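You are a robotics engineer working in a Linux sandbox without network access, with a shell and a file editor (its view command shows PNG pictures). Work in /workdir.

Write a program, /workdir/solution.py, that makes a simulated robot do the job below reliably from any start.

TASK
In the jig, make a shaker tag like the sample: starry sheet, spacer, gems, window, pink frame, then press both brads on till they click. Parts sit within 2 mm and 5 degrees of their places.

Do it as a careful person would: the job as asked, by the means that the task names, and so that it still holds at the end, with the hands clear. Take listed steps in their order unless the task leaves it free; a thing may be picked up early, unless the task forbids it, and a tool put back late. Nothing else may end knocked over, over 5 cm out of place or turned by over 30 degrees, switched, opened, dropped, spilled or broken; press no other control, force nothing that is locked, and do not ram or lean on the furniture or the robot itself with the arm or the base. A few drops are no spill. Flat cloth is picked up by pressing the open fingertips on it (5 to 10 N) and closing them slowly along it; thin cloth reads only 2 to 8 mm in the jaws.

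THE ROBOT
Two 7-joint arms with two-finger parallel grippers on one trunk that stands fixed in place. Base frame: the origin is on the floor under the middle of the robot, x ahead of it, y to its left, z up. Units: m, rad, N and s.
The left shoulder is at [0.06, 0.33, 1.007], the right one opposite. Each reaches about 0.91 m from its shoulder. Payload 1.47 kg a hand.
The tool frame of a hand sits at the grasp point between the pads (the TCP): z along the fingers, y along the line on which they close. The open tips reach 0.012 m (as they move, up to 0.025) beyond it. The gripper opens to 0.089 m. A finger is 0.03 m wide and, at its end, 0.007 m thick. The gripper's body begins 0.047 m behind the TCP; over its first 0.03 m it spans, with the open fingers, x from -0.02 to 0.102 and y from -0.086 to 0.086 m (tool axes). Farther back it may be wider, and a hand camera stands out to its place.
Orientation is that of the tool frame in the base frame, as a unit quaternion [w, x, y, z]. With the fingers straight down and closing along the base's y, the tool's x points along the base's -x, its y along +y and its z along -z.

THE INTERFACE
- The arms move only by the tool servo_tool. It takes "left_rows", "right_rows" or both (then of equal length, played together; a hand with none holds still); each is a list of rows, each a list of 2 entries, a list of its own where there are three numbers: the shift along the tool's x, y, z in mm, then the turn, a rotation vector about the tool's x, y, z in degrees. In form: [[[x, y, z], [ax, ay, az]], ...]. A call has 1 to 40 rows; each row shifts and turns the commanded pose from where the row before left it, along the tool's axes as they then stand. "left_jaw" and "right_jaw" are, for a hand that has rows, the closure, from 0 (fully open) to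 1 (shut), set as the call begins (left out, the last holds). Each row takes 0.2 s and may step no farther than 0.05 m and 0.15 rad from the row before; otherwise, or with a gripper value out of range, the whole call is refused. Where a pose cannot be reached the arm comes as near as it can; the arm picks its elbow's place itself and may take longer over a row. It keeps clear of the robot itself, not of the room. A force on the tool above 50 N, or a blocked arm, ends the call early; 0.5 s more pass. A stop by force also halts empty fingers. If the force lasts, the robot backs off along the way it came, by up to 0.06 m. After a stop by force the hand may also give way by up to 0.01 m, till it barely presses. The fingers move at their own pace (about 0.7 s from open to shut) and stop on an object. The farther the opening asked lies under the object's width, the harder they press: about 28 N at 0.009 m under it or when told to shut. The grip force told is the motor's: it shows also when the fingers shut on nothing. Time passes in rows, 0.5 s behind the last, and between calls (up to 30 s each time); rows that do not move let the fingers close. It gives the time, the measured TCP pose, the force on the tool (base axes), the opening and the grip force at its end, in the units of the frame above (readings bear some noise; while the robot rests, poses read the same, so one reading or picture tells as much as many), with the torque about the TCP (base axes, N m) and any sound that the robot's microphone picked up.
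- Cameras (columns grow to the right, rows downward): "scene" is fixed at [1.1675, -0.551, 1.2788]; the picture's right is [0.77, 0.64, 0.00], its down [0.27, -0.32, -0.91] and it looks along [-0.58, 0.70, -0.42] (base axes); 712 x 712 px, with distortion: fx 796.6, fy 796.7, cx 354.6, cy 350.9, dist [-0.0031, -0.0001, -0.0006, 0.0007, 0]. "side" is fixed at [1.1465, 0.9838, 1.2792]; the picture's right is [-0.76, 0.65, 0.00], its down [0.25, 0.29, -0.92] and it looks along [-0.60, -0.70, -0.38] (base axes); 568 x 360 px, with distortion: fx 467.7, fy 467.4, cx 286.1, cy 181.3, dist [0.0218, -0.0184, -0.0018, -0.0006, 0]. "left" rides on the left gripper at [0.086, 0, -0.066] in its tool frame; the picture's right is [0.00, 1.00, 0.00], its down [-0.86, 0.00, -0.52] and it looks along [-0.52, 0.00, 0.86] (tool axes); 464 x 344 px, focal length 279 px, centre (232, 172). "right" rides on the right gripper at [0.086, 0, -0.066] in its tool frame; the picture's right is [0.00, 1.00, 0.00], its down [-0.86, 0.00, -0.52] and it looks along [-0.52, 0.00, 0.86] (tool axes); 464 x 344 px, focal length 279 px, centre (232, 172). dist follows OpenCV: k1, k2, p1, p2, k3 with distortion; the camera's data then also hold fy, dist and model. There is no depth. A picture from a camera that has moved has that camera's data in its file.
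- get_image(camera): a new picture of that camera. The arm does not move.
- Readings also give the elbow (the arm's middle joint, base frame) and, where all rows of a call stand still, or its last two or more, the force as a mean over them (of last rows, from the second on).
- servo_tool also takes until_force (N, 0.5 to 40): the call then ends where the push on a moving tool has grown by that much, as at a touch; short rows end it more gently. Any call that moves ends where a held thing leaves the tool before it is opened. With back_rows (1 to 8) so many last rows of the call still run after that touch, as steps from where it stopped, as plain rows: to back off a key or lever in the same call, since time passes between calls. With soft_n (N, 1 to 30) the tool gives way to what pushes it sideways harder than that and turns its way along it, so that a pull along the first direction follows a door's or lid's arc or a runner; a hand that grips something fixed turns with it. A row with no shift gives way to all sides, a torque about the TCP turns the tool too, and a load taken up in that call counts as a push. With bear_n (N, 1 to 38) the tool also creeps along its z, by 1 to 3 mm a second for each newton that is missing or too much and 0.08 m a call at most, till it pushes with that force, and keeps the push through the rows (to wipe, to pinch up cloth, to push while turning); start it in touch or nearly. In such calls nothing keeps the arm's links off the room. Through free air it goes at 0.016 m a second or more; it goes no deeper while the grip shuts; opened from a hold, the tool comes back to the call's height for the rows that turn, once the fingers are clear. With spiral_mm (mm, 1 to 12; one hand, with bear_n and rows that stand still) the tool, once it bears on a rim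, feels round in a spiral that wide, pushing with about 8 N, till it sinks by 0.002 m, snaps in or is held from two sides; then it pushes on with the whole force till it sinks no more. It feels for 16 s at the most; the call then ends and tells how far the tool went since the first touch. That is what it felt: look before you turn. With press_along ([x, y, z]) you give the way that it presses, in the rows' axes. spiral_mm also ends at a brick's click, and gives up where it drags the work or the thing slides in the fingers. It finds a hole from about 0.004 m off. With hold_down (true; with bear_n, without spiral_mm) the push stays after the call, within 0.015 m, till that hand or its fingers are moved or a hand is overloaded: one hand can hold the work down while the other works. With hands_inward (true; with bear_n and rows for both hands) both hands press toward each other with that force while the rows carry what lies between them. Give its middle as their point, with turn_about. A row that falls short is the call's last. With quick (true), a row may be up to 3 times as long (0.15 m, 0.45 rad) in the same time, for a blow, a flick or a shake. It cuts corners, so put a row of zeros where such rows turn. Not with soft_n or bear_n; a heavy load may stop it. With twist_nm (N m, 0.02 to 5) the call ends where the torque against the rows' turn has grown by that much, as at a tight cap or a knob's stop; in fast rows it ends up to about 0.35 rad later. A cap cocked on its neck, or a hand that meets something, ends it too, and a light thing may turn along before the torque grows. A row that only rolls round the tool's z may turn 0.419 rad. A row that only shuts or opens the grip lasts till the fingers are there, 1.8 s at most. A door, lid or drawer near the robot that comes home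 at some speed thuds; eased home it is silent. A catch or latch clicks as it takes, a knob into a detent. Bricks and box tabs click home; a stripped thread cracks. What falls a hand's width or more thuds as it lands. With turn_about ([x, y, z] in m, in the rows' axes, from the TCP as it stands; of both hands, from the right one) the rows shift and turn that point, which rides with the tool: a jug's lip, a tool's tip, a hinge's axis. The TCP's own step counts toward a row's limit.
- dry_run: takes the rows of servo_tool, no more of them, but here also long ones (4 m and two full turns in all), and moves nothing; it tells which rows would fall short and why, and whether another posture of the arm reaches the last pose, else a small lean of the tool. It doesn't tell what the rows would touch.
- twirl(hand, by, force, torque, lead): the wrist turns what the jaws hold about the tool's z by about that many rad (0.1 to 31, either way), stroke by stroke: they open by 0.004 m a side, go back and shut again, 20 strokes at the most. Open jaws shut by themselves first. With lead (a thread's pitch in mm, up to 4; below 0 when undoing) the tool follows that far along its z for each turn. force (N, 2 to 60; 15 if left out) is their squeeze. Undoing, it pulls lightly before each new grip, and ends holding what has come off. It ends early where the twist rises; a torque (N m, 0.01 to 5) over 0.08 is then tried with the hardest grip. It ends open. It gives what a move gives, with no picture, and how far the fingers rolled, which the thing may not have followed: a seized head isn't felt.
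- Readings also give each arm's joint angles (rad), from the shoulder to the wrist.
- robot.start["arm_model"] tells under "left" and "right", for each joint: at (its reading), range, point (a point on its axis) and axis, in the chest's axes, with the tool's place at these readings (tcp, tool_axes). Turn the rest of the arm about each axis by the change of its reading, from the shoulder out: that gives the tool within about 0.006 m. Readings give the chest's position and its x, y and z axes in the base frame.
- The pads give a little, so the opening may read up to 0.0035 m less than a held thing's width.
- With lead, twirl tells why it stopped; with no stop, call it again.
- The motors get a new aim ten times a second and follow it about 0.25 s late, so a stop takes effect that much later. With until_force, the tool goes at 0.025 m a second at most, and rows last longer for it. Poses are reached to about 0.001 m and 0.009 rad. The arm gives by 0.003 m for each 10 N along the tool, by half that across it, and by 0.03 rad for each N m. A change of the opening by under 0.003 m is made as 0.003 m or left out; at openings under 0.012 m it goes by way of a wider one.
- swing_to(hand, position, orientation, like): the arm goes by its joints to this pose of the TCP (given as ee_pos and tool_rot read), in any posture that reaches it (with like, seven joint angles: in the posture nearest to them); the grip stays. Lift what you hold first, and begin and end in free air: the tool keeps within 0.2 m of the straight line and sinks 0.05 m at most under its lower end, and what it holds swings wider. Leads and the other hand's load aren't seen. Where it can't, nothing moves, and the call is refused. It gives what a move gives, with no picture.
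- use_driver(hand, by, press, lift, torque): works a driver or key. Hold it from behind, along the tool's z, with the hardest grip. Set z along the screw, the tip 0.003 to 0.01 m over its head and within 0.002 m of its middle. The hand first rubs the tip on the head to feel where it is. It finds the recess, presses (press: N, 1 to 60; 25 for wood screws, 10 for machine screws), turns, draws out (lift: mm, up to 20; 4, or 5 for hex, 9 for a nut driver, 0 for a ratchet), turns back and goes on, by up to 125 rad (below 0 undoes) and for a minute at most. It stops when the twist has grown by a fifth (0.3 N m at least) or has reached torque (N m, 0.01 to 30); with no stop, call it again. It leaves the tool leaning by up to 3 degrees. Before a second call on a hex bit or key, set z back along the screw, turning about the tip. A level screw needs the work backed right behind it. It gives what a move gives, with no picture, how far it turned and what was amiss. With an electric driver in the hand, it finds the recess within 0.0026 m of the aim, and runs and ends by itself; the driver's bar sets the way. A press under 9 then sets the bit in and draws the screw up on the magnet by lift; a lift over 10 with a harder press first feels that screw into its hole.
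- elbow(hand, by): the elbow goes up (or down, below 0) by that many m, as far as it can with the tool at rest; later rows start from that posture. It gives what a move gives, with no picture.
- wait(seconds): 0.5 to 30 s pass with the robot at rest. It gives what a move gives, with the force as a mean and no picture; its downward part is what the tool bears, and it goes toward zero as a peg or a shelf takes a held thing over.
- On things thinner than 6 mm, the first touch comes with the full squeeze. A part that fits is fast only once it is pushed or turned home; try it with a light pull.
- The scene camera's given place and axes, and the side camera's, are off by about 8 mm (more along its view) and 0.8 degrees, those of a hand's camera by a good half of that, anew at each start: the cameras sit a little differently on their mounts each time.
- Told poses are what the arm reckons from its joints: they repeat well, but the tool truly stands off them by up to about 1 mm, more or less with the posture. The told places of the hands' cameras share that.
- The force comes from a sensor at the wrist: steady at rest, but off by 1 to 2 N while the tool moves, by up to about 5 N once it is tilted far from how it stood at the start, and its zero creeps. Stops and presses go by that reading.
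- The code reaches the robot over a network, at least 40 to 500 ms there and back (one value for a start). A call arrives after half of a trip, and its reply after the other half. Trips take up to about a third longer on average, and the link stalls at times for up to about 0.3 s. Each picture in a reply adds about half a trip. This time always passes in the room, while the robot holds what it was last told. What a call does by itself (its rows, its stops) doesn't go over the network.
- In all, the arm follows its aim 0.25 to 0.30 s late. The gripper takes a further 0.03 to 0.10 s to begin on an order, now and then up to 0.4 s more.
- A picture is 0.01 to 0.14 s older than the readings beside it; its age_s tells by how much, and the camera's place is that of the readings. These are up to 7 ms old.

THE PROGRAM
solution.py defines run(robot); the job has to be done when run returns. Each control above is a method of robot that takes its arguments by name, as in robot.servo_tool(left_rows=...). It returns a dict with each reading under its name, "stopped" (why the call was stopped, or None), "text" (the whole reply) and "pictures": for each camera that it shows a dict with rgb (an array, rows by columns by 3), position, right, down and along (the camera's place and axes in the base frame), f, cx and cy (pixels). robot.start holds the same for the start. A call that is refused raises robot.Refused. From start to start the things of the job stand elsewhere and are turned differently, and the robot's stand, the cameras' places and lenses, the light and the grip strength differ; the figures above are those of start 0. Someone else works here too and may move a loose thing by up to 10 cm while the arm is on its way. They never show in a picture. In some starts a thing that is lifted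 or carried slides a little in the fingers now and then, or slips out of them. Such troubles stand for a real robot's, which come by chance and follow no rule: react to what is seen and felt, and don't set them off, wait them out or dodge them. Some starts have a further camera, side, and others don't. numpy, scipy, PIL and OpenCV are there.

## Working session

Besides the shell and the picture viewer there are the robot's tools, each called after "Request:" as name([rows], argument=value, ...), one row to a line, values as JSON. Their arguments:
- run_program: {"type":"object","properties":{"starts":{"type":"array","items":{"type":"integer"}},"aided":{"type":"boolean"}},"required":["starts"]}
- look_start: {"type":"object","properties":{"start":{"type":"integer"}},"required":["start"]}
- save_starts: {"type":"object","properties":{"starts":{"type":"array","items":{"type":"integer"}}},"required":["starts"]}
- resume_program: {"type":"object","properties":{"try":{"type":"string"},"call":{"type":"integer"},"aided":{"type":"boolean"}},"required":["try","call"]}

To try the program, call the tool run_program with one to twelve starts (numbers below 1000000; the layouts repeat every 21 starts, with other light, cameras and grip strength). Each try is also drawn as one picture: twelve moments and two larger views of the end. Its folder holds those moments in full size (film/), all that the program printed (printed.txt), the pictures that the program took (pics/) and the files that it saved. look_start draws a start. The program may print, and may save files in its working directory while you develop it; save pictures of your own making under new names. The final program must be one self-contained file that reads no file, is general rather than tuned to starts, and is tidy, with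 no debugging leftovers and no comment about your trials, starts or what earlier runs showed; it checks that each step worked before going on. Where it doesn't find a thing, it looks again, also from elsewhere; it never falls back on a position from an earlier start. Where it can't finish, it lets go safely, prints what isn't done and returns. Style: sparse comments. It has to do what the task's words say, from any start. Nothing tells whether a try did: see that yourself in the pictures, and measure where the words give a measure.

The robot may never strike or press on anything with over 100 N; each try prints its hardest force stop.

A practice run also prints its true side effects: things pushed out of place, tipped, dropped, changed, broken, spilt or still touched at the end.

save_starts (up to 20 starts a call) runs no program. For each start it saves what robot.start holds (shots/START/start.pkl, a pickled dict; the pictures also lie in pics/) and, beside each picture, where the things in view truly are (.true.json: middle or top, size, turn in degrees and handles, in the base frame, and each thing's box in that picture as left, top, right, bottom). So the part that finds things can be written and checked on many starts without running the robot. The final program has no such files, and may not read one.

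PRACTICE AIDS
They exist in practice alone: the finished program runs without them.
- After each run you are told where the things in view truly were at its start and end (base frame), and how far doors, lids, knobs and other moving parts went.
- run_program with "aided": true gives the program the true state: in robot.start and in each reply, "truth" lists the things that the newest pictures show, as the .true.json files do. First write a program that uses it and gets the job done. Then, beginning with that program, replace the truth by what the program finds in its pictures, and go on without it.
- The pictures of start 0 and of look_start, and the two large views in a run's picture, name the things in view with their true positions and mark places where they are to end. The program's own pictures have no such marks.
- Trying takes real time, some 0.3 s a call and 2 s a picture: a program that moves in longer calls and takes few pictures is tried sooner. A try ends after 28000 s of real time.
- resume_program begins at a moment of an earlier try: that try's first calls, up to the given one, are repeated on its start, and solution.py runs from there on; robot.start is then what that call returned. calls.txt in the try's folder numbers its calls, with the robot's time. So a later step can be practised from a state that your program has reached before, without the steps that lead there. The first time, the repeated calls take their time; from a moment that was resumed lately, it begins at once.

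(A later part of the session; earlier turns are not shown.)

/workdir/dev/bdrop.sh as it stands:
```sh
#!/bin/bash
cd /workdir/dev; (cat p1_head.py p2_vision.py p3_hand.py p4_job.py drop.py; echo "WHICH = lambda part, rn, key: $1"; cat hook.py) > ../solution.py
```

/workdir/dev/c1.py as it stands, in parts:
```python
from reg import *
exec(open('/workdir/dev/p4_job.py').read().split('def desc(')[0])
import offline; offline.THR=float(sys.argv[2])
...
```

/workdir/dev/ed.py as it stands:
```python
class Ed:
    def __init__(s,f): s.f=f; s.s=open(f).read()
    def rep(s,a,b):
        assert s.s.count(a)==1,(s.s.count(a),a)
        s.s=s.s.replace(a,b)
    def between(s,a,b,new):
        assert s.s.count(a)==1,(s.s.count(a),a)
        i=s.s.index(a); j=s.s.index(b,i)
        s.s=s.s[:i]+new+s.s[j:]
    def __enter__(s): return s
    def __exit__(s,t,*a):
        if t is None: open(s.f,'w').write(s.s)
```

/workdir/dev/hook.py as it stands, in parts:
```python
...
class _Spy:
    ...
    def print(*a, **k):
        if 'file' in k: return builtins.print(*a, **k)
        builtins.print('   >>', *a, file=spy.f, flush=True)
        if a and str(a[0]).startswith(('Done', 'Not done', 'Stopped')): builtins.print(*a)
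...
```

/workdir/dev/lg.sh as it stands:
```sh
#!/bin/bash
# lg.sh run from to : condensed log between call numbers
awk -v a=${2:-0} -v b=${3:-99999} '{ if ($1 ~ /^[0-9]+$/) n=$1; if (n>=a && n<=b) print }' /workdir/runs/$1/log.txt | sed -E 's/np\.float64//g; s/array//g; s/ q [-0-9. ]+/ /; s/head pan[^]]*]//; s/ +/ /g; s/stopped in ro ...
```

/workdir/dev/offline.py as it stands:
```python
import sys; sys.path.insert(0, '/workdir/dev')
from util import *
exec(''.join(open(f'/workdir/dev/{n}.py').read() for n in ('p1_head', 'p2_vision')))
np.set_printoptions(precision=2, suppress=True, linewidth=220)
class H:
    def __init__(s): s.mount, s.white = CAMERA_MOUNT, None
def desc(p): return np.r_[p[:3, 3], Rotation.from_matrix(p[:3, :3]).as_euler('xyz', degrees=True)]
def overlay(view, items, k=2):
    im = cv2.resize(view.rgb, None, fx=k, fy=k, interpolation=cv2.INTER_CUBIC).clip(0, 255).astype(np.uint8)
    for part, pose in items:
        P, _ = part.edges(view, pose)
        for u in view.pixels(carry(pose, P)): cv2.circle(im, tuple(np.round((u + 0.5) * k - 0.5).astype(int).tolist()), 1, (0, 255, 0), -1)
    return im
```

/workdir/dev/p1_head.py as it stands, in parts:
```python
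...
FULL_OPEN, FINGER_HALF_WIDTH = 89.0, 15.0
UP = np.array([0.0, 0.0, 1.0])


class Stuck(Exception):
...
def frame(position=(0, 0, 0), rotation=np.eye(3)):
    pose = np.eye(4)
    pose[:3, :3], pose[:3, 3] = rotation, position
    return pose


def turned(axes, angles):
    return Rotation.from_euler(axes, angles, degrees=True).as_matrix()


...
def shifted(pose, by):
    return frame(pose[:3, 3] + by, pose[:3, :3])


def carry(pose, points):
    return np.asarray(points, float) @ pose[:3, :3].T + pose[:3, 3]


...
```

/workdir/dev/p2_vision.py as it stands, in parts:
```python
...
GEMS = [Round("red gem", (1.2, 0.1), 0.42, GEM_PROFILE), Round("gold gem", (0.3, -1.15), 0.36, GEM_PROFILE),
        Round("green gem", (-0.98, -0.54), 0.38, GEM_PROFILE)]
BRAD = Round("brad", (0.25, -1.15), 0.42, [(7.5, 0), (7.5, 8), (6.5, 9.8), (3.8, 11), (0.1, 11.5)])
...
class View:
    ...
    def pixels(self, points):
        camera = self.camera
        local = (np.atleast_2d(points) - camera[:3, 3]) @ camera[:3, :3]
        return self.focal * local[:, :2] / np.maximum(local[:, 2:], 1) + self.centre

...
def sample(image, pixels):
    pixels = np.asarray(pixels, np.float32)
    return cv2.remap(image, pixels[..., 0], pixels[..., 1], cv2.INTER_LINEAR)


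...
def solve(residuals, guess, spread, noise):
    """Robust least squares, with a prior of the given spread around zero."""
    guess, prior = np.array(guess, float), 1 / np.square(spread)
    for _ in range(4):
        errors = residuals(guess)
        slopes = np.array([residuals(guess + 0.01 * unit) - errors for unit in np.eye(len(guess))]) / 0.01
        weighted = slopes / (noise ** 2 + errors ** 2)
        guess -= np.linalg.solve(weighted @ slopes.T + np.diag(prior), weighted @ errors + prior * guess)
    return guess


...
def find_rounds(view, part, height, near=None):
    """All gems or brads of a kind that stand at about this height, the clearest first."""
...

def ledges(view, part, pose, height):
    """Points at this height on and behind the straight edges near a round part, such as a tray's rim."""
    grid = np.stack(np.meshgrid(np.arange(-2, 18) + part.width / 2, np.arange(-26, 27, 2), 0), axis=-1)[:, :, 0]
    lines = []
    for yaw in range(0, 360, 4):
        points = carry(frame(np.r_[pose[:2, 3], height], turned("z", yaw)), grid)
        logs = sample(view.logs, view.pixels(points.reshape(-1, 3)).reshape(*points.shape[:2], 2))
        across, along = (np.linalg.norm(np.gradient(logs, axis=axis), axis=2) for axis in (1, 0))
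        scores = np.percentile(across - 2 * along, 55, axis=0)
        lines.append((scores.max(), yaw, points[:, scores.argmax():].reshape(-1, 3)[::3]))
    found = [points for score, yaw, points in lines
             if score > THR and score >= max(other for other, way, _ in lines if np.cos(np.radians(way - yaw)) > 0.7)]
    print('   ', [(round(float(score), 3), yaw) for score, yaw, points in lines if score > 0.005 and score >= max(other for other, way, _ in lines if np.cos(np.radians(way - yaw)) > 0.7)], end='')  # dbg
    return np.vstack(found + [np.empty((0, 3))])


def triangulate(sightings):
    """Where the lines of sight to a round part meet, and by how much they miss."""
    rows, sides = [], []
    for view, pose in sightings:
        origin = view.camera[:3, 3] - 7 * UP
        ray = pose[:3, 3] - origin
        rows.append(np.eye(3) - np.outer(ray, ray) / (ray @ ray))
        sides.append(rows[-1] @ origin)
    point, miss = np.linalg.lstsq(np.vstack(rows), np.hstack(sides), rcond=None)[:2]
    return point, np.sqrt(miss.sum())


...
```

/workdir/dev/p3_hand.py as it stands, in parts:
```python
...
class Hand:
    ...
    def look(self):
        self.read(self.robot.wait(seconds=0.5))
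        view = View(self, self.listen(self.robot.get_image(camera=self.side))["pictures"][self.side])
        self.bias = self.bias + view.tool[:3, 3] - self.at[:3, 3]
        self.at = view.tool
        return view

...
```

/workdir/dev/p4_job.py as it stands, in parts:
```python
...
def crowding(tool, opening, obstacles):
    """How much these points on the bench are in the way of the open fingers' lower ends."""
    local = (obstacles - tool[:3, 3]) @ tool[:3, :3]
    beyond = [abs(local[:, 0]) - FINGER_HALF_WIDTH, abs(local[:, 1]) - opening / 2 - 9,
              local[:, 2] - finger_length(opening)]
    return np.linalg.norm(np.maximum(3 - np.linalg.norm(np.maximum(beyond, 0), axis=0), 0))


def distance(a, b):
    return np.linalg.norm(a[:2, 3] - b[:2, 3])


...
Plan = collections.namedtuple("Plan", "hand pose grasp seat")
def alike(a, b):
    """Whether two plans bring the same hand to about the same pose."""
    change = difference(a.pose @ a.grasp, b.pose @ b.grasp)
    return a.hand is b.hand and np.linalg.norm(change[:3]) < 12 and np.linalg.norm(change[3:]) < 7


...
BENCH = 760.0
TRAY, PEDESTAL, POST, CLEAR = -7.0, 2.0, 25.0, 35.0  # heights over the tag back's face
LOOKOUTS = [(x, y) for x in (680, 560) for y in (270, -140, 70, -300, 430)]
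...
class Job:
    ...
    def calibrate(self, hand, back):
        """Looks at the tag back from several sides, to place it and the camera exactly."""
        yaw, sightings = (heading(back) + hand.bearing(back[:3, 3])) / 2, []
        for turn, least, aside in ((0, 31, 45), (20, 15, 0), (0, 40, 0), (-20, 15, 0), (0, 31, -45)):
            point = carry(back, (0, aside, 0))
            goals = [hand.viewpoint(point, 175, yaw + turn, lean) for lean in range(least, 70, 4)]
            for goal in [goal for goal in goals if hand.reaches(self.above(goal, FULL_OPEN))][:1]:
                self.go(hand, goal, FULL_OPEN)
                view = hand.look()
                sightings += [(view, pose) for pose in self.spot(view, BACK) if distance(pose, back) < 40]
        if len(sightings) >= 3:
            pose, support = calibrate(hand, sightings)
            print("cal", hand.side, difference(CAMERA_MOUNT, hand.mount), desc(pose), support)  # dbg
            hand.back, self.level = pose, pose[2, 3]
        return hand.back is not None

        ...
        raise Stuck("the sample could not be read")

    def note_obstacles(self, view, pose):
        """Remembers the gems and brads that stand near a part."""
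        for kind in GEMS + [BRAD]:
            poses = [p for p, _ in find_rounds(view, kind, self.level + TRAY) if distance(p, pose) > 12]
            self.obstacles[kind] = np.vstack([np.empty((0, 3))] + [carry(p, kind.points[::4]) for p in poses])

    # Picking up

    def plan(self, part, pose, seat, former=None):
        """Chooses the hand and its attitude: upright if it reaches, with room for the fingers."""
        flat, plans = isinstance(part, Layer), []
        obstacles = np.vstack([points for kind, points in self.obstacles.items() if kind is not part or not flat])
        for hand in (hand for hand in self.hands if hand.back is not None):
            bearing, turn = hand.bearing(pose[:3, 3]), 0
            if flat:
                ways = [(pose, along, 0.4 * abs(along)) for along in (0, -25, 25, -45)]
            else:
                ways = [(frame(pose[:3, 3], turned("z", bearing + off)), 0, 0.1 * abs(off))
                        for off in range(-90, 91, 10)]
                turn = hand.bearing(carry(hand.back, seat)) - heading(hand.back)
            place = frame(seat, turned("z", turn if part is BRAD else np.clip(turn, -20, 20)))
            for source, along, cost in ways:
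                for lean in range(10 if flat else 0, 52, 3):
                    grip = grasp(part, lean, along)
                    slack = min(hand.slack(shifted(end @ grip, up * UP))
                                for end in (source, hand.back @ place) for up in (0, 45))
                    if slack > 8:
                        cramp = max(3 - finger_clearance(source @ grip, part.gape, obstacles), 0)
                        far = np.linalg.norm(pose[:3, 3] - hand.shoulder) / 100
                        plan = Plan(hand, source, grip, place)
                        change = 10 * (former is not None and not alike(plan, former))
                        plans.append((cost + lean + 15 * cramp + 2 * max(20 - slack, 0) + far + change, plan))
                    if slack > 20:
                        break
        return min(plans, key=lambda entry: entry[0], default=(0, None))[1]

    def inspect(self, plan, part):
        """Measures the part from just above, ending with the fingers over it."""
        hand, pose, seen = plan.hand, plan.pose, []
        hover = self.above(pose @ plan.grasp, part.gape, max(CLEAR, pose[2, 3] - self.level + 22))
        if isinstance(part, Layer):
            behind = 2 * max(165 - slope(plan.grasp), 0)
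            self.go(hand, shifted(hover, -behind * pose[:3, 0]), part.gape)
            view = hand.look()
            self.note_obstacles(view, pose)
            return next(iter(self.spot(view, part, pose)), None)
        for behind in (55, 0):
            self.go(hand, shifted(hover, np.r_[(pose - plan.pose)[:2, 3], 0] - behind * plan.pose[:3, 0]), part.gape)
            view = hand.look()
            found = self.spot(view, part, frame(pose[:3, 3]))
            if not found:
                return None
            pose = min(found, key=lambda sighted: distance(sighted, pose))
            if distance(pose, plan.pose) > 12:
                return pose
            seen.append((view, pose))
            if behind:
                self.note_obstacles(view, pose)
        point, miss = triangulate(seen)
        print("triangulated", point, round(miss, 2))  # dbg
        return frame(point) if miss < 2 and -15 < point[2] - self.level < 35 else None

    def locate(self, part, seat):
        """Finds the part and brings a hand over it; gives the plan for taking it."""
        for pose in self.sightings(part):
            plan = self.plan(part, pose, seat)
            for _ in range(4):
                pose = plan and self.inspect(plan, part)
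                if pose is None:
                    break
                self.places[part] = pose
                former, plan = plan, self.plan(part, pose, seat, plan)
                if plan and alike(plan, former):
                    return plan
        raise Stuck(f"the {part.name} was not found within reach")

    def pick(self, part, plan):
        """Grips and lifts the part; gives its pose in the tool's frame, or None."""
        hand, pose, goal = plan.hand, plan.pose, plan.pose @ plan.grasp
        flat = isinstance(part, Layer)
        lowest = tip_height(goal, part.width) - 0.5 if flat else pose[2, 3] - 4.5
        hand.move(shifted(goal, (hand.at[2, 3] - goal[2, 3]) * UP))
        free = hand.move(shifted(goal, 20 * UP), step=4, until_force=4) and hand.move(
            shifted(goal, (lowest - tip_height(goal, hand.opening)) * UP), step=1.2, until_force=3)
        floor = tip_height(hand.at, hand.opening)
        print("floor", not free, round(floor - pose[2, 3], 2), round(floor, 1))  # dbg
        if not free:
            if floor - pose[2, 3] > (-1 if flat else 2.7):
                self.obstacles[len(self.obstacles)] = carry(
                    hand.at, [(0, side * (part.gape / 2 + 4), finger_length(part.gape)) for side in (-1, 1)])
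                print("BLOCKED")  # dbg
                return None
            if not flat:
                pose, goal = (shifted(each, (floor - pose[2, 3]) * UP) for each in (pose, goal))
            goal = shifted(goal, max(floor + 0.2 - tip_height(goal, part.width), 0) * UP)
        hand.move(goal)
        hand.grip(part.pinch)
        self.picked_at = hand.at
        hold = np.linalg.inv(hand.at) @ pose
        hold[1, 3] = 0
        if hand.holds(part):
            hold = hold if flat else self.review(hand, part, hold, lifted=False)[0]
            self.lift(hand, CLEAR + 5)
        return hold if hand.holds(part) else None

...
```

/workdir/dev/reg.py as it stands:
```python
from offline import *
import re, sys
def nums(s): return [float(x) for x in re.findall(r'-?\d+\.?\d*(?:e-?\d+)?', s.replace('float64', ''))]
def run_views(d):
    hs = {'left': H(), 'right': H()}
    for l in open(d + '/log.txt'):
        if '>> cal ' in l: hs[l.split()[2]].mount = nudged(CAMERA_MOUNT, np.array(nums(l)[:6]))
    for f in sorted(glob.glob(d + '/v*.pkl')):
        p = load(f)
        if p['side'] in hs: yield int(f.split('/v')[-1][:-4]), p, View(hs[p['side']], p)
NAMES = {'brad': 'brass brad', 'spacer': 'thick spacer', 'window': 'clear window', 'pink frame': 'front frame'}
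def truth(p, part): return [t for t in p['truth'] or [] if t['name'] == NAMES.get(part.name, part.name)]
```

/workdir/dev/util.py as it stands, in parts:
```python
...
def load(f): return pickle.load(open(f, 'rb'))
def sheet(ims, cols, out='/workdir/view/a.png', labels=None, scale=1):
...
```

View /workdir/view/a.png

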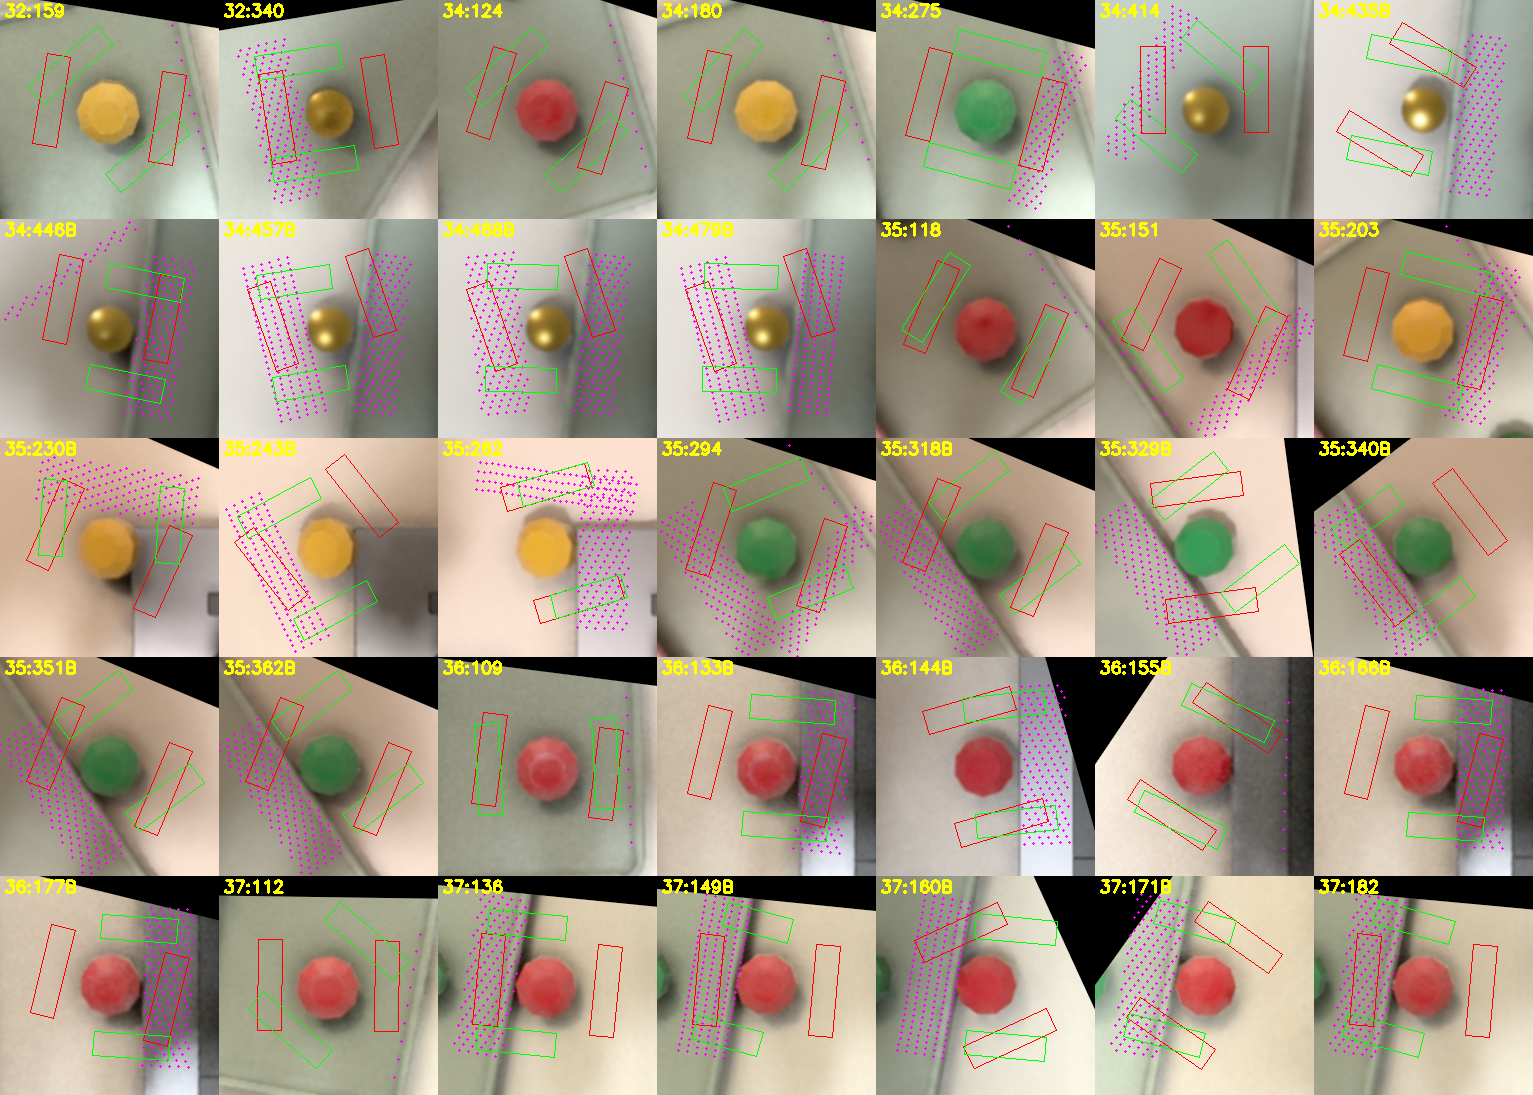

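```bash
cd /workdir/dev
python - <<'E'
from ed import Ed
with Ed('p2_vision.py') as e:
    e.between('def ledges(','def triangulate(','''def ledges(view, part, pose, height):
    """Points at this height on and behind straight edges close to a round part, such as a tray's rim."""
    grid = np.array([(part.width / 2 + gap, side, 0) for gap in range(-1, 18) for side in range(-26, 27, 2)])
    lines = []
    for yaw in range(0, 360, 4):
        points = carry(frame(np.r_[pose[:2, 3], height], turned("z", yaw)), grid)
        logs = sample(view.logs, view.pixels(points).reshape(19, 27, 2))
        across, along = (np.linalg.norm(np.gradient(logs, axis=axis), axis=2) for axis in (0, 1))
        scores = np.percentile(across - 2 * along, 55, axis=1)[1:13]
        lines.append((scores.max(), yaw, points[27 * (scores.argmax() + 1)::4]))
    return np.vstack([NOWHERE] + [points for score, yaw, points in lines if score > 0.05 and all(
        score >= other for other, way, _ in lines if np.cos(np.radians(way - yaw)) > 0.7)])


''')
with Ed('p1_head.py') as e:
    e.rep('UP = np.array([0.0, 0.0, 1.0])\n','UP = np.array([0.0, 0.0, 1.0])\nNOWHERE = np.empty((0, 3))\n')
with Ed('p4_job.py') as e:
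    e.rep('TRAY, PEDESTAL, POST, CLEAR = -7.0, 2.0, 25.0, 35.0','TRAY, RIM, PEDESTAL, POST, CLEAR = -7.0, -3.5, 2.0, 25.0, 35.0')
    e.between('    def note_obstacles(','    # Picking up','''    def note_obstacles(self, view, part, pose):
        """Remembers what stands near a part."""
        for kind in GEMS + [BRAD]:
            poses = [p for p, _ in find_rounds(view, kind, self.level + TRAY) if distance(p, pose) > 12]
            self.obstacles[kind] = np.vstack([NOWHERE] + [carry(p, kind.points[::4]) for p in poses])
        self.obstacles["ledges"] = ledges(view, part, pose, self.level + RIM) if isinstance(part, Round) else NOWHERE
        if len(self.obstacles["ledges"]): print("LEDGE", len(self.obstacles["ledges"]))  # dbg

''')
    e.rep('''            view = hand.look()
            self.note_obstacles(view, pose)''','''            view = hand.look()
            self.note_obstacles(view, part, pose)''')
    e.rep('''                self.note_obstacles(view, pose)''','''                self.note_obstacles(view, part, pose)''')
    e.rep('def plan(self, part, pose, seat, former=None):','def plan(self, part, pose, seat, former=None, loyalty=0):')
    e.between('                    if slack > 8:\n','        return min(plans,','''                    if slack > 8:
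                        cramp = crowding(source @ grip, part.gape, obstacles)
                        far = np.linalg.norm(pose[:3, 3] - hand.shoulder) / 100
                        plan = Plan(hand, source, grip, place)
                        change = loyalty if former and not alike(plan, former) else 0
                        plans.append((cost + lean + 8 * cramp + 2 * max(20 - slack, 0) + far + change, plan))
                        if slack > 20 and (flat or not cramp):
                            break
''')
    e.rep('''            for _ in range(4):
                pose = plan and''','''            for loyalty in (10, 25, 60, 200):
                pose = plan and''')
    e.rep('self.plan(part, pose, seat, plan)','self.plan(part, pose, seat, plan, loyalty)')
    e.rep('''            if not flat:
                pose, goal = (shifted(each, (floor - pose[2, 3]) * UP) for each in (pose, goal))''','''            if not flat:
                pose, goal = (shifted(each, min(floor - pose[2, 3], 1.5) * UP) for each in (pose, goal))''')
E
python c1.py 8 0.015 | cut -c1-150 | grep -v "^.02._start[0-9]* [0-9]*$\|^02._start[0-9]* [0-9]*$"; ./bdrop.sh "isinstance(part, Round)"
```

```text
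022_start34 435 brad z760.0 lean 18.0 BLOCKED crowd 9.8 -> (30, 27) 1.4
022_start34 446 brad z760.4 lean 18.0 BLOCKED crowd 18.9 -> (-90, 36) 0.0
022_start34 457 brad z760.4 lean 18.0 BLOCKED crowd 16.2 -> (70, 27) 1.1
022_start34 468 brad z760.1 lean 18.0 BLOCKED crowd 16.5 -> (70, 27) 1.3
022_start34 479 brad z759.0 lean 18.0 BLOCKED crowd 18.0 -> (70, 27) 4.0
022_start35 230 gold gem z761.0 lean 9.0 BLOCKED crowd 15.4 -> (20, 33) 0.0
022_start35 243 gold gem z761.9 lean 18.0 BLOCKED crowd 0.0 -> (0, 18) 0.0
022_start35 262 gold gem z761.5 lean 15.0  crowd 15.3 -> (-20, 30) 0.2
022_start35 318 green gem z762.1 lean 0.0 BLOCKED crowd 17.6 -> (-30, 24) 0.4
022_start35 329 green gem z761.1 lean 0.0 BLOCKED crowd 18.1 -> (30, 27) 2.1
022_start35 340 green gem z760.8 lean 0.0 BLOCKED crowd 23.3 -> (90, 36) 0.0
022_start35 351 green gem z760.8 lean 0.0 BLOCKED crowd 18.8 -> (-30, 27) 2.4
022_start35 362 green gem z759.9 lean 0.0 BLOCKED crowd 18.8 -> (-30, 27) 3.4
022_start36 133 red gem z762.0 lean 0.0 BLOCKED crowd 22.4 -> (-80, 21) 0.1
022_start36 144 red gem z761.1 lean 0.0 BLOCKED crowd 16.0 -> (-10, 27) 0.1
022_start36 155 red gem z758.1 lean 0.0 BLOCKED crowd 0.0 -> (0, 0) 0.0
022_start36 166 red gem z759.4 lean 0.0 BLOCKED crowd 22.2 -> (-80, 33) 0.2
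022_start36 177 red gem z759.7 lean 0.0 BLOCKED crowd 22.2 -> (-80, 33) 0.0
022_start37 136 red gem z761.1 lean 0.0  crowd 23.3 -> (90, 30) 0.1
022_start37 149 red gem z760.0 lean 0.0 BLOCKED crowd 24.0 -> (90, 39) 0.2
022_start37 160 red gem z759.7 lean 0.0 BLOCKED crowd 20.0 -> (-30, 27) 5.7
022_start37 171 red gem z761.2 lean 0.0 BLOCKED crowd 18.2 -> (30, 30) 0.1
022_start37 182 red gem z760.9 lean 0.0  crowd 23.2 -> (90, 30) 0.4
86 0
```

Request:
run_program(starts=[34,35,36,37])

```text
start 34: the program ran to its end; ended at 997 s after 698 calls; force stops 0; side effects: none; picture: runs/023_start34/film.png
truly, at the start (base frame, m): starry sheet middle [0.678, -0.257, 0.773], turned -96.0 degrees; thick spacer middle [0.665, 0.313, 0.778], turned -73.0 degrees; clear window middle [0.688, -0.168, 0.773], turned -96.0 degrees; front frame middle [0.692, 0.227, 0.773], turned -73.0 degrees; red gem middle [0.661, 0.141, 0.768], turned -73.0 degrees; gold gem middle [0.766, 0.173, 0.768], turned -73.0 degrees; green gem middle [0.713, 0.157, 0.768], turned -73.0 degrees; brass brad middle [0.64, -0.327, 0.769], turned -96.0 degrees; brass brad middle [0.7, -0.333, 0.769], turned -96.0 degrees; tag back middle [0.701, 0.02, 0.78], turned -90.0 degrees; tag jig middle [0.695, 0.02, 0.764], turned -90.0 degrees; gem tray middle [0.687, 0.241, 0.765], turned -73.0 degrees; brad tray middle [0.68, -0.242, 0.765], turned -96.0 degrees
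truly, at the end (base frame, m): starry sheet middle [0.69, 0.019, 0.771], turned -90.0 degrees; thick spacer middle [0.691, 0.019, 0.778], turned -90.0 degrees; clear window middle [0.691, 0.019, 0.785], turned -90.0 degrees; front frame middle [0.691, 0.019, 0.787], turned -90.0 degrees; red gem middle [0.725, 0.019, 0.777], turned 170.0 degrees; gold gem middle [0.69, 0.019, 0.777], turned -19.0 degrees; green gem middle [0.656, 0.018, 0.777], turned -17.0 degrees; brass brad middle [0.641, -0.327, 0.769], turned -96.0 degrees; brass brad middle [0.693, -0.061, 0.765], turned 82.0 degrees; gem tray middle [0.688, 0.241, 0.765], turned -73.0 degrees; brad tray middle [0.68, -0.242, 0.765], turned -96.0 degrees; paper sheet middle [0.881, 0.555, 0.761], its own corners [[0.86, 0.682, 0.759], [0.757, 0.588, 0.759], [0.902, 0.428, 0.762], [1.005, 0.522, 0.762]], 100% lying open; paper sheet middle [0.884, 0.56, 0.761], its own corners [[0.86, 0.686, 0.759], [0.759, 0.59, 0.759], [0.907, 0.433, 0.762], [1.009, 0.529, 0.762]], 100% lying open
truly, parts that move: cover of the winter card turns from 0 (shut) to 170 (open) degrees: -0 at the start, -0 to -0 on the way, -0 at the end; press cover plate turns from 0 (shut) to 108 (open) degrees: 0 at the start, 0 to 0 on the way, 0 at the end; press bed slides from 0 (shut) to 250 (open) mm: 0 at the start, 0 to 0 on the way, 0 at the end
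Stopped: the brad would not go over the posts.
Not done: brad, brad.

start 35: the program ran to its end; ended at 975 s after 782 calls; force stops 1, the hardest at 50 N; side effects: none; picture: runs/023_start35/film.png
truly, at the start (base frame, m): starry sheet middle [0.632, -0.278, 0.773], turned -62.0 degrees; thick spacer middle [0.577, 0.268, 0.778], turned -56.0 degrees; clear window middle [0.589, -0.199, 0.773], turned -62.0 degrees; front frame middle [0.628, 0.194, 0.773], turned -56.0 degrees; red gem middle [0.623, 0.103, 0.768], turned -56.0 degrees; gold gem middle [0.714, 0.165, 0.768], turned -56.0 degrees; green gem middle [0.669, 0.134, 0.768], turned -56.0 degrees; brass brad middle [0.641, -0.356, 0.769], turned -62.0 degrees; brass brad middle [0.693, -0.328, 0.769], turned -62.0 degrees; brad tray middle [0.625, -0.265, 0.765], turned -62.0 degrees
truly, at the end (base frame, m): starry sheet middle [0.64, -0.03, 0.771], turned -90.0 degrees; thick spacer middle [0.641, -0.03, 0.778], turned -90.0 degrees; clear window middle [0.641, -0.03, 0.785], turned -90.0 degrees; front frame middle [0.641, -0.03, 0.787], turned -90.0 degrees; red gem middle [0.676, -0.031, 0.777], turned -17.0 degrees; gold gem middle [0.641, -0.03, 0.777], turned -65.0 degrees; green gem middle [0.607, -0.03, 0.777], turned -28.0 degrees; brass brad middle [0.702, -0.03, 0.795], turned 55.0 degrees; brass brad middle [0.653, -0.213, 0.769], turned -86.0 degrees; brad tray middle [0.626, -0.265, 0.765], turned -62.0 degrees; paper sheet middle [0.831, 0.505, 0.761], its own corners [[0.81, 0.632, 0.759], [0.707, 0.538, 0.759], [0.852, 0.378, 0.762], [0.955, 0.472, 0.762]], 100% lying open; paper sheet middle [0.834, 0.51, 0.761], its own corners [[0.81,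 0.636, 0.759], [0.709, 0.54, 0.759], [0.857, 0.383, 0.762], [0.959, 0.479, 0.762]], 100% lying open; gem tray middle [0.619, 0.207, 0.765], turned -56.0 degrees
truly, parts that move: cover of the winter card turns from 0 (shut) to 170 (open) degrees: -0 at the start, -0 to -0 on the way, -0 at the end; press crank turns from 0 (shut) to 1800 (open) degrees: 0 at the start, 0 to 0 on the way, 0 at the end; press cover plate turns from 0 (shut) to 108 (open) degrees: 0 at the start, 0 to 0 on the way, 0 at the end; press bed slides from 0 (shut) to 250 (open) mm: 0 at the start, 0 to 0 on the way, 0 at the end
Stopped: the brad would not go over the posts.
Not done: brad.

start 36: the program ran to its end; ended at 1148 s after 650 calls; force stops 0; side effects: none; picture: runs/023_start36/film.png
truly, at the start (base frame, m): starry sheet middle [0.676, -0.116, 0.773], turned -97.0 degrees; thick spacer middle [0.661, 0.427, 0.778], turned -89.0 degrees; clear window middle [0.688, -0.026, 0.773], turned -97.0 degrees; front frame middle [0.663, 0.337, 0.773], turned -89.0 degrees; red gem middle [0.609, 0.262, 0.768], turned -89.0 degrees; gold gem middle [0.719, 0.265, 0.768], turned -89.0 degrees; green gem middle [0.664, 0.264, 0.768], turned -89.0 degrees; brass brad middle [0.637, -0.184, 0.769], turned -97.0 degrees; brass brad middle [0.697, -0.192, 0.769], turned -97.0 degrees; brad tray middle [0.678, -0.101, 0.765], turned -97.0 degrees; tag back middle [0.701, 0.12, 0.78], turned -90.0 degrees
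truly, at the end (base frame, m): starry sheet middle [0.689, 0.121, 0.771], turned -90.0 degrees; thick spacer middle [0.689, 0.121, 0.778], turned -90.0 degrees; clear window middle [0.69, 0.121, 0.785], turned -90.0 degrees; front frame middle [0.69, 0.121, 0.787], turned -90.0 degrees; red gem middle [0.724, 0.121, 0.777], turned -26.0 degrees; gold gem middle [0.689, 0.121, 0.777], turned 80.0 degrees; green gem middle [0.655, 0.121, 0.777], turned -28.0 degrees; brass brad middle [0.685, -0.061, 0.769], turned -107.0 degrees; brass brad middle [0.751, 0.12, 0.795], turned -119.0 degrees; gem tray middle [0.662, 0.352, 0.765], turned -89.0 degrees; paper sheet middle [0.881, 0.655, 0.761], its own corners [[0.86, 0.782, 0.759], [0.757, 0.688, 0.759], [0.902, 0.528, 0.762], [1.005, 0.622, 0.762]], 100% lying open; paper sheet middle [0.884, 0.66, 0.761], its own corners [[0.86, 0.786, 0.759], [0.759, 0.69, 0.759], [0.907, 0.533, 0.762], [1.009, 0.629, 0.762]], 100% lying open
truly, parts that move: press cover plate turns from 0 (shut) to 108 (open) degrees: 0 at the start, 0 to 0 on the way, 0 at the end; press bed slides from 0 (shut) to 250 (open) mm: 0 at the start, 0 to 0 on the way, 0 at the end; cover of the winter card turns from 0 (shut) to 170 (open) degrees: -0 at the start, -0 to -0 on the way, -0 at the end
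Stopped: the brad would not go over the posts.
Not done: brad.

start 37: the program ran to its end; ended at 503 s after 323 calls; force stops 0; side effects: none; picture: runs/023_start37/film.png
truly, at the start (base frame, m): starry sheet middle [0.651, -0.091, 0.773], turned -103.0 degrees; thick spacer middle [0.722, 0.474, 0.778], turned -101.0 degrees; clear window middle [0.672, -0.004, 0.773], turned -103.0 degrees; front frame middle [0.705, 0.386, 0.773], turned -101.0 degrees; red gem middle [0.637, 0.324, 0.768], turned -101.0 degrees; gold gem middle [0.746, 0.304, 0.768], turned -101.0 degrees; green gem middle [0.691, 0.314, 0.768], turned -101.0 degrees; brass brad middle [0.606, -0.155, 0.769], turned -103.0 degrees; brass brad middle [0.664, -0.169, 0.769], turned -103.0 degrees; brad tray middle [0.655, -0.077, 0.765], turned -103.0 degrees; tag back middle [0.701, 0.17, 0.78], turned -90.0 degrees; tag jig middle [0.695, 0.17, 0.764], turned -90.0 degrees
truly, at the end (base frame, m): starry sheet middle [0.69, 0.17, 0.771], turned -90.0 degrees; thick spacer middle [0.69, 0.17, 0.778], turned -90.0 degrees; clear window middle [0.672, -0.004, 0.773], turned -103.0 degrees; front frame middle [0.705, 0.386, 0.773], turned -101.0 degrees; red gem middle [0.724, 0.169, 0.777], turned -113.0 degrees; gold gem middle [0.687, 0.274, 0.769], turned 162.0 degrees; green gem middle [0.692, 0.314, 0.768], turned -101.0 degrees; brass brad middle [0.606, -0.155, 0.769], turned -103.0 degrees; brass brad middle [0.664, -0.169, 0.769], turned -103.0 degrees; gem tray middle [0.708, 0.401, 0.765], turned -101.0 degrees; tag back middle [0.701, 0.17, 0.78], turned -90.0 degrees; tag jig middle [0.695, 0.17, 0.764], turned -90.0 degrees
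truly, parts that move: press cover plate turns from 0 (shut) to 108 (open) degrees: 0 at the start, 0 to 0 on the way, 0 at the end; press bed slides from 0 (shut) to 250 (open) mm: 0 at the start, 0 to 0 on the way, 0 at the end; cover of the winter card turns from 0 (shut) to 170 (open) degrees: -0 at the start, -0 to -0 on the way, -0 at the end
Stopped: the gold gem was not found within reach.
Not done: gold gem, green gem, window, pink frame, brad, brad.
```

```bash
cd /workdir; python dev/summ.py 023 | grep -v "^[0-9]* \(starry\|spacer\|window\|pink\)" | sed -E 's/ g\([^)]*\)//g' | cut -c1-300
```

```text
== 023_start34
 call 689.6 18.7 770.5 -0.1 e1.00 calr 690.2 17.8 770.4 -0.3 e1.00 S
121 red ge l L9 flT0.95 !134 DROPPED red gem 0 0.36 [673.91 116.78 809.85   0.0 !134 SLIPPED !142 LEDGE 122
145 red ge l L6 flT8.74 !148 BLOCKED !148 PICK FAILED !153 LEDGE 122
156 red ge l L9 flT4.54 !159 BLOCKED !159 PICK FAILED !164 LEDGE 122 !170 LEDGE 115
173 red ge l L21 flT-1.28 h180(-1.4 0.3 0.0 s0.53) dn(-0.3 -0.0 10.5) R(0.7 0.5 0.0 s0.74)
205 gold g l L6 flT0.13 !221 DROPPED gold gem 1 0.74 [691.    34.23 808.6    0. !221 SLIPPED R(1.1 -4.0 0.0 s0.42) R(2.1 -3.5 0.0 s0.39) R(1.8 -3.8 0.0 s0.39) !238 LEDGE 88 !244 LEDGE 81 !253 LEDGE 75 !259 LEDGE 135 !268 LEDGE 75 !274 LEDGE 129 !286 LEDGE 81 !292 LEDGE 129 !304 LEDGE 95 !310 LEDGE 7
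322 gold g l L3 flT-1.13 h329(-0.9 -0.1 0.0 s0.51) dn(0.1 0.3 8.5) R(1.3 -0.3 0.0 s0.87) !351 NUDGE [ 1.29 -0.31  0.  ] [-0.33 -0.15 -1.03] R(-0.3 1.2 0.0 s0.82) !361 NUDGE [-0.34  1.24  0.  ] [ 0.09 -0.05 -0.32] R(0.2 0.5 0.0 s0.82)
374 green  l L0 flT-0.13 !390 DROPPED green gem 1 0.81 [663.18  29.93 807.05  -0 !390 SLIPPED R(-2.2 -4.7 0.0 s0.35) R(-2.6 -4.5 0.0 s0.36) R(-1.1 -4.3 0.0 s0.32) !407 LEDGE 135
410 green  l L0 flT1.71 h417(1.0 -0.0 -0.0 s0.57) h430(1.0 0.6 -0.0 s0.40) dn(2.2 0.7 7.9) h435(-1.0 0.0 0.0 s0.50) dn(-1.3 0.1 8.1) h440(1.1 -0.0 0.0 s0.42) dn(1.4 0.3 7.9) h445(-1.3 -0.1 0.0 s0.45) dn(-0.8 -0.2 8.0) dn(-0.4 -0.1 8.1) R(-0.2 -0.8 0.0 s0.81)
523 brad r r L18 flT-0.19 !536 DROPPED brad 0 0.73 [ 702.36 -118.95  809.79    0. !536 SLIPPED
550 brad l l L15 flF-3.17 d-3.6 h574(-2.3 -0.4 0.0 s0.53) d-0.1 d-0.2 d-0.0 d0.1 d0.3 d0.2 d-0.1 d0.4 d-0.2 d0.0 d0.1 d-0.4 d0.0 d-0.1 d0.1 d-0.3 d0.0 d0.5 d-0.1 !693 Stopped: the brad would not go over the posts. !698 Not done: brad, brad.
== 023_start35
 calr 637.7 -27.0 769.5 0.4 e1.00 call 639.0 -30.4 771.6 0.0 e1.00 S S
121 red ge l L3 flT0.12 !134 DROPPED red gem 0 0.95 [645.12  33.59 808.55  -0.1 !134 SLIPPED !151 LEDGE 48 !157 LEDGE 54
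160 red ge l L3 flT0.15 dn(-0.0 0.7 9.3) dn(0.2 0.1 9.0) R(0.6 -0.3 0.0 s0.70)
197 gold g l L0 flT-0.9 h207(-1.2 0.2 -0.0 s0.36) !210 DROPPED gold gem 0 0.47 [680.31 101.86 807.76  -0. !210 SLIPPED
224 gold g l L3 flT-0.72 dn(0.1 0.4 8.9) R(0.7 0.0 0.0 s0.85)
256 green  l L0 flT0.29 !269 DROPPED green gem 0 0.72 [651.3   59.65 808.85  -0 !269 SLIPPED
280 green  l L0 flT1.34 !285 PICK FAILED !290 LEDGE 75 !296 LEDGE 81
299 green  l L15 flT0.51 dn(0.3 -0.4 10.6) R(0.2 0.4 0.0 s0.72)
398 brad r r L3 flT-0.33 !411 DROPPED brad 0 0.85 [ 646.64 -123.89  808.23   -0. !411 SLIPPED !419 LEDGE 102
428 brad r r L9 flT5.86 !431 BLOCKED !431 PICK FAILED
439 brad r r L3 flT7.72 !442 BLOCKED !442 PICK FAILED !447 LEDGE 102 !453 LEDGE 102
456 brad r r L18 flT2.25 d1.0 d1.5 d1.1 d1.3 d1.3 d1.1 d1.5 d1.4 d-3.5 h535(-2.0 0.3 0.0 s0.51) d0.2 d-0.0 d0.0 d0.1 d0.1 d0.0 d4.8 dn(-2.3 0.5 1.2) R(-2.1 -0.5 1.0 s0.68)
586 PRESS right 14 t0.7 b15:0.5 [snap@593] b25:-0.4
601 brad r r L0 flT-0.93 !614 DROPPED brad 0 0.69 [ 666.11 -157.37  808.36    0. !614 SLIPPED
628 brad l l L27 flF-2.56 d-3.0 h652(-1.2 0.1 0.0 s0.64) d0.7 d0.3 d0.4 d0.1 d-0.0 d0.3 d0.3 d0.5 d0.5 d0.3 d0.8 d0.0 d0.2 d0.6 d0.4 d0.3 d0.3 d0.6 d0.4 !777 Stopped: the brad would not go over the posts. !782 Not done: brad.
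== 023_start36
 call 689.0 119.8 771.3 0.1 e1.00 calr 688.8 121.1 770.4 0.1 e0.92 S
115 red ge l L0 flT-0.25 !128 DROPPED red gem 0 0.52 [651.74 219.11 807.6    0.2 !128 SLIPPED !136 LEDGE 61 !142 LEDGE 48
145 red ge l L0 flT0.21 dn(0.9 1.2 8.3) dn(-0.5 0.9 8.2) dn(-0.3 0.1 8.4) R(0.8 -0.2 0.0 s0.71)
187 gold g l L0 flT0.92 h194(0.3 -0.2 0.0 s0.28) !200 DROPPED gold gem 0 0.33 [709.46 236.15 807.52  -0. !200 SLIPPED !208 LEDGE 61
211 gold g l L0 flT1.13 dn(0.0 1.0 8.3) dn(-0.4 0.2 8.7) R(0.0 1.9 0.0 s0.80) !245 NUDGE [0.01 1.87 0.  ] [ 0.3   0.07 -1.02] R(0.2 -0.6 0.0 s0.84)
258 green  l L0 flT0.04 !271 DROPPED green gem 0 0.67 [683.89 207.86 806.45   0 !271 SLIPPED !279 LEDGE 122 !285 LEDGE 122
288 green  l L39 flT0.32 dn(0.1 0.9 10.9) dn(0.4 -1.0 10.6) dn(0.6 0.1 10.6) dn(0.1 0.1 10.6) R(-0.3 0.2 0.0 s0.78)
390 brad l l L33 flT1.1 !403 DROPPED brad 0 0.3 [ 686.52 -112.81  809.      0.1 !403 SLIPPED !411 LEDGE 48 !420 LEDGE 48
423 brad r r L45 flT-0.07 d4.5 dn(0.1 -0.1 1.5) R(0.1 0.3 1.0 s0.50)
448 PRESS left 14 t0.1 b15:-0.3 [snap@458] b25:-2.0
469 brad r r L6 flT-0.53 !482 DROPPED brad 0 0.55 [661.83 -56.74 809.36  -0.21   !482 SLIPPED !490 LEDGE 48
493 brad r r L6 flT4.95 !496 BLOCKED !496 PICK FAILED !501 LEDGE 54
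504 brad r r L51 flF-2.08 d-2.3 d-0.0 d-0.4 d-0.0 d-0.1 d0.0 d0.2 d0.0 d0.2 d0.2 d0.2 d0.0 d-0.1 d-0.0 d-0.1 d-0.2 d-0.0 d-0.4 d-0.1 d0.0 !644 Stopped: the brad would not go over the posts. !650 Not done: brad.
== 023_start37
 call 689.1 168.4 770.5 0.1 e0.97 calr 688.7 169.7 770.5 0.1 e1.00 S
121 red ge l L0 flT-1.02 h128(-1.4 -0.1 0.0 s0.38) !134 DROPPED red gem 0 0.96 [684.63 231.53 807.16   0.1 !134 SLIPPED
145 red ge l L0 flT-1.49 h152(-1.1 0.2 0.0 s0.40) h165(-0.0 0.3 -1.9 s0.52) dn(0.2 0.4 7.2) R(-0.2 -0.5 0.0 s0.72)
177 gold g l L0 flT-0.56 h184(-1.1 0.3 -0.0 s0.31) !193 DROPPED gold gem 1 0.31 [688.47 209.9  806.08   0. !193 SLIPPED !291 LEDGE 122 !321 Stopped: the gold gem was not found within reach. !323 Not done: gold gem, green gem, window, pink frame,
```

```bash
cd /workdir; W=150 dev/lg.sh 023_start34 536 590 | grep -v "servo\|wait" | head -50; W=150 dev/lg.sh 023_start34 548 562 | grep "servo"
```

```text
 >> DROPPED brad 0 0.73 [ 702.36 -118.95 809.79 0.12 0.27 19.14]
 >> SLIPPED
 >> spot brad [(([ 698.43, -334.75, 763.38]), 0.94), (([ 639.05, -328.17, 763.38]), 0.92)]
 >> spot brad [(([766.86, 171.14, 763.38]), 0.34)]
 >> spot brad []
 >> spot brad [(([ 698.18, -335.17, 763.38]), 0.93), (([ 638.99, -328.57, 763.38]), 0.64), (([695.33, 46.64, 763.38]), 0.25)]
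541 IMG right
 >> spot brad [(([694.77, -63.61, 763.44]), 0.85)]
543 swing r t792 521.3 -519.2 980.5 F [0.5, -0.2, -1.0] o26.5 g0 
544 swing l t794 647.4 -34.6 897.9 F [-0.4, 0.0, -0.5] o63.2 g0 
547 IMG left
 >> spot brad [(([694.28, -61.92, 763.44]), 1.31), (([694.26, -61.99, 763.44]), 1.29)]
550 IMG left
 >> spot brad [(([694.15, -62.84, 763.44]), 0.82), (([694.16, -62.76, 763.44]), 0.81)]
 >> triangulated [694.02 -62.26 762.52] 0.5
 >> PUT brad left [694.02 -62.26 762.52 0. 0. -31.76] lean 15
 >> floor False -3.17 759.3
557 IMG left
 >> hold change [ 0.66 0.34 -0. 0. -0. 0. ] 0.49
560 IMG left
 >> hold change [-0.09 -0. 0. 0. -0. 0. ] 0.6
563 IMG left
 >> hold change [-0. 0.08 -0. 0. 0. 0. ] 0.43
 >> register [-0.3 -0.56 -0.47 -0.01 -0.01 0.28] 0.76
566 IMG left
 >> hold change [-0.09 -0.08 0. -0. -0. -0. ] 0.43
569 IMG left
 >> hold change [ 0.38 0.09 -0. 0. -0. -0. ] 0.43
 >> align [ 0.53 0.32 0.14 -0.04 -0.14 0.08]
 >> depth [0. 0.] -3.6
574 IMG left
 >> hold change [-2.33 -0.36 0. -0. -0. -0. ] 0.53
 >> align [-1.79 -0.13 1.13 -0.04 -0.12 0.08]
577 IMG left
 >> hold change [ 0.1 -0.09 -0. -0. 0. -0. ] 0.55
 >> align [-0.49 -0.66 -0.18 -0.03 -0.13 0.08]
580 IMG left
 >> hold change [-0.2 -0.09 -0. 0. -0. 0. ] 0.57
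 >> align [-0.14 -0.01 -0.17 -0.17 0.57 -0.42]
 >> depth [0. 0.] -0.1
585 IMG left
 >> hold change [ 0.19 0.09 -0. 0. -0. 0. ] 0.55
 >> align [ 0.59 0.23 0.09 -0.02 -0.15 0.1 ]
 >> depth [1.1 0. ] -0.2
590 IMG left
 >> hold change [-0. 0.09 -0. 0. -0. -0. ] 0.54
 >> align [-0.09 0.06 0.15 0.26 0.25 -0.41]
548 servo l t798 694.0 -61.1 832.9 F [0.1, -0.6, 0.0] o26.0 g0 {'jaw': 0.71}
551 servo l t801 694.6 -60.8 832.0 F [-0.2, -0.2, -0.5] o26.0 g0 
552 servo l t803 694.1 -61.4 811.9 F [-0.3, 0.1, -0.3] o26.0 g0 {'until_force': 4}
553 servo l t808 693.9 -61.1 787.0 F [0.0, -0.3, 0.6] o26.0 g0 {'until_force': 3}
554 servo l t810 693.3 -61.0 791.0 F [-0.5, -0.1, -0.1] o26.0 g0 
555 servo l t811 693.4 -61.0 790.9 F [-0.3, -0.1, 0.2] o14.1 g24 {'jaw': 0.94}
558 servo l t814 693.3 -61.1 838.6 F [-0.2, 0.0, -0.2] o14.1 g25 
561 servo l t818 654.4 -24.7 837.8 F [-0.1, -0.3, -0.4] o14.1 g24 
```

```bash
cd /workdir/dev; cat > t13.py <<'E'
from reg import *
# usage: run:n run:n ... crops around the brad / gem found at that picture
ims=[];lab=[]
for a in sys.argv[1:]:
    r,n=a.split(':'); n=int(n); d=glob.glob('/workdir/runs/'+r)[0]
    p=load(d+'/v%03d.pkl'%n); ims.append(p['rgb']); lab.append(a[-6:])
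sheet(ims,3,labels=lab)
E
grep -n "IMG" ../runs/023_start35/log.txt | awk -F: '{print $2}' | awk '$1>615 && $1<640 {printf "%s ", $1}'; echo; grep -n "IMG" ../runs/023_start36/log.txt | awk -F: '{print $2}' | awk '$1>485 && $1<520 {printf "%s ", $1}'; python t13.py 023_start34:547 023_start34:550 023_start34:560 023_start35:625 023_start35:628 023_start35:638 023_start36:501 023_start36:504 023_start36:514
```

```text
619 625 628 635 638 
487 490 493 501 504 511 514 517 
```

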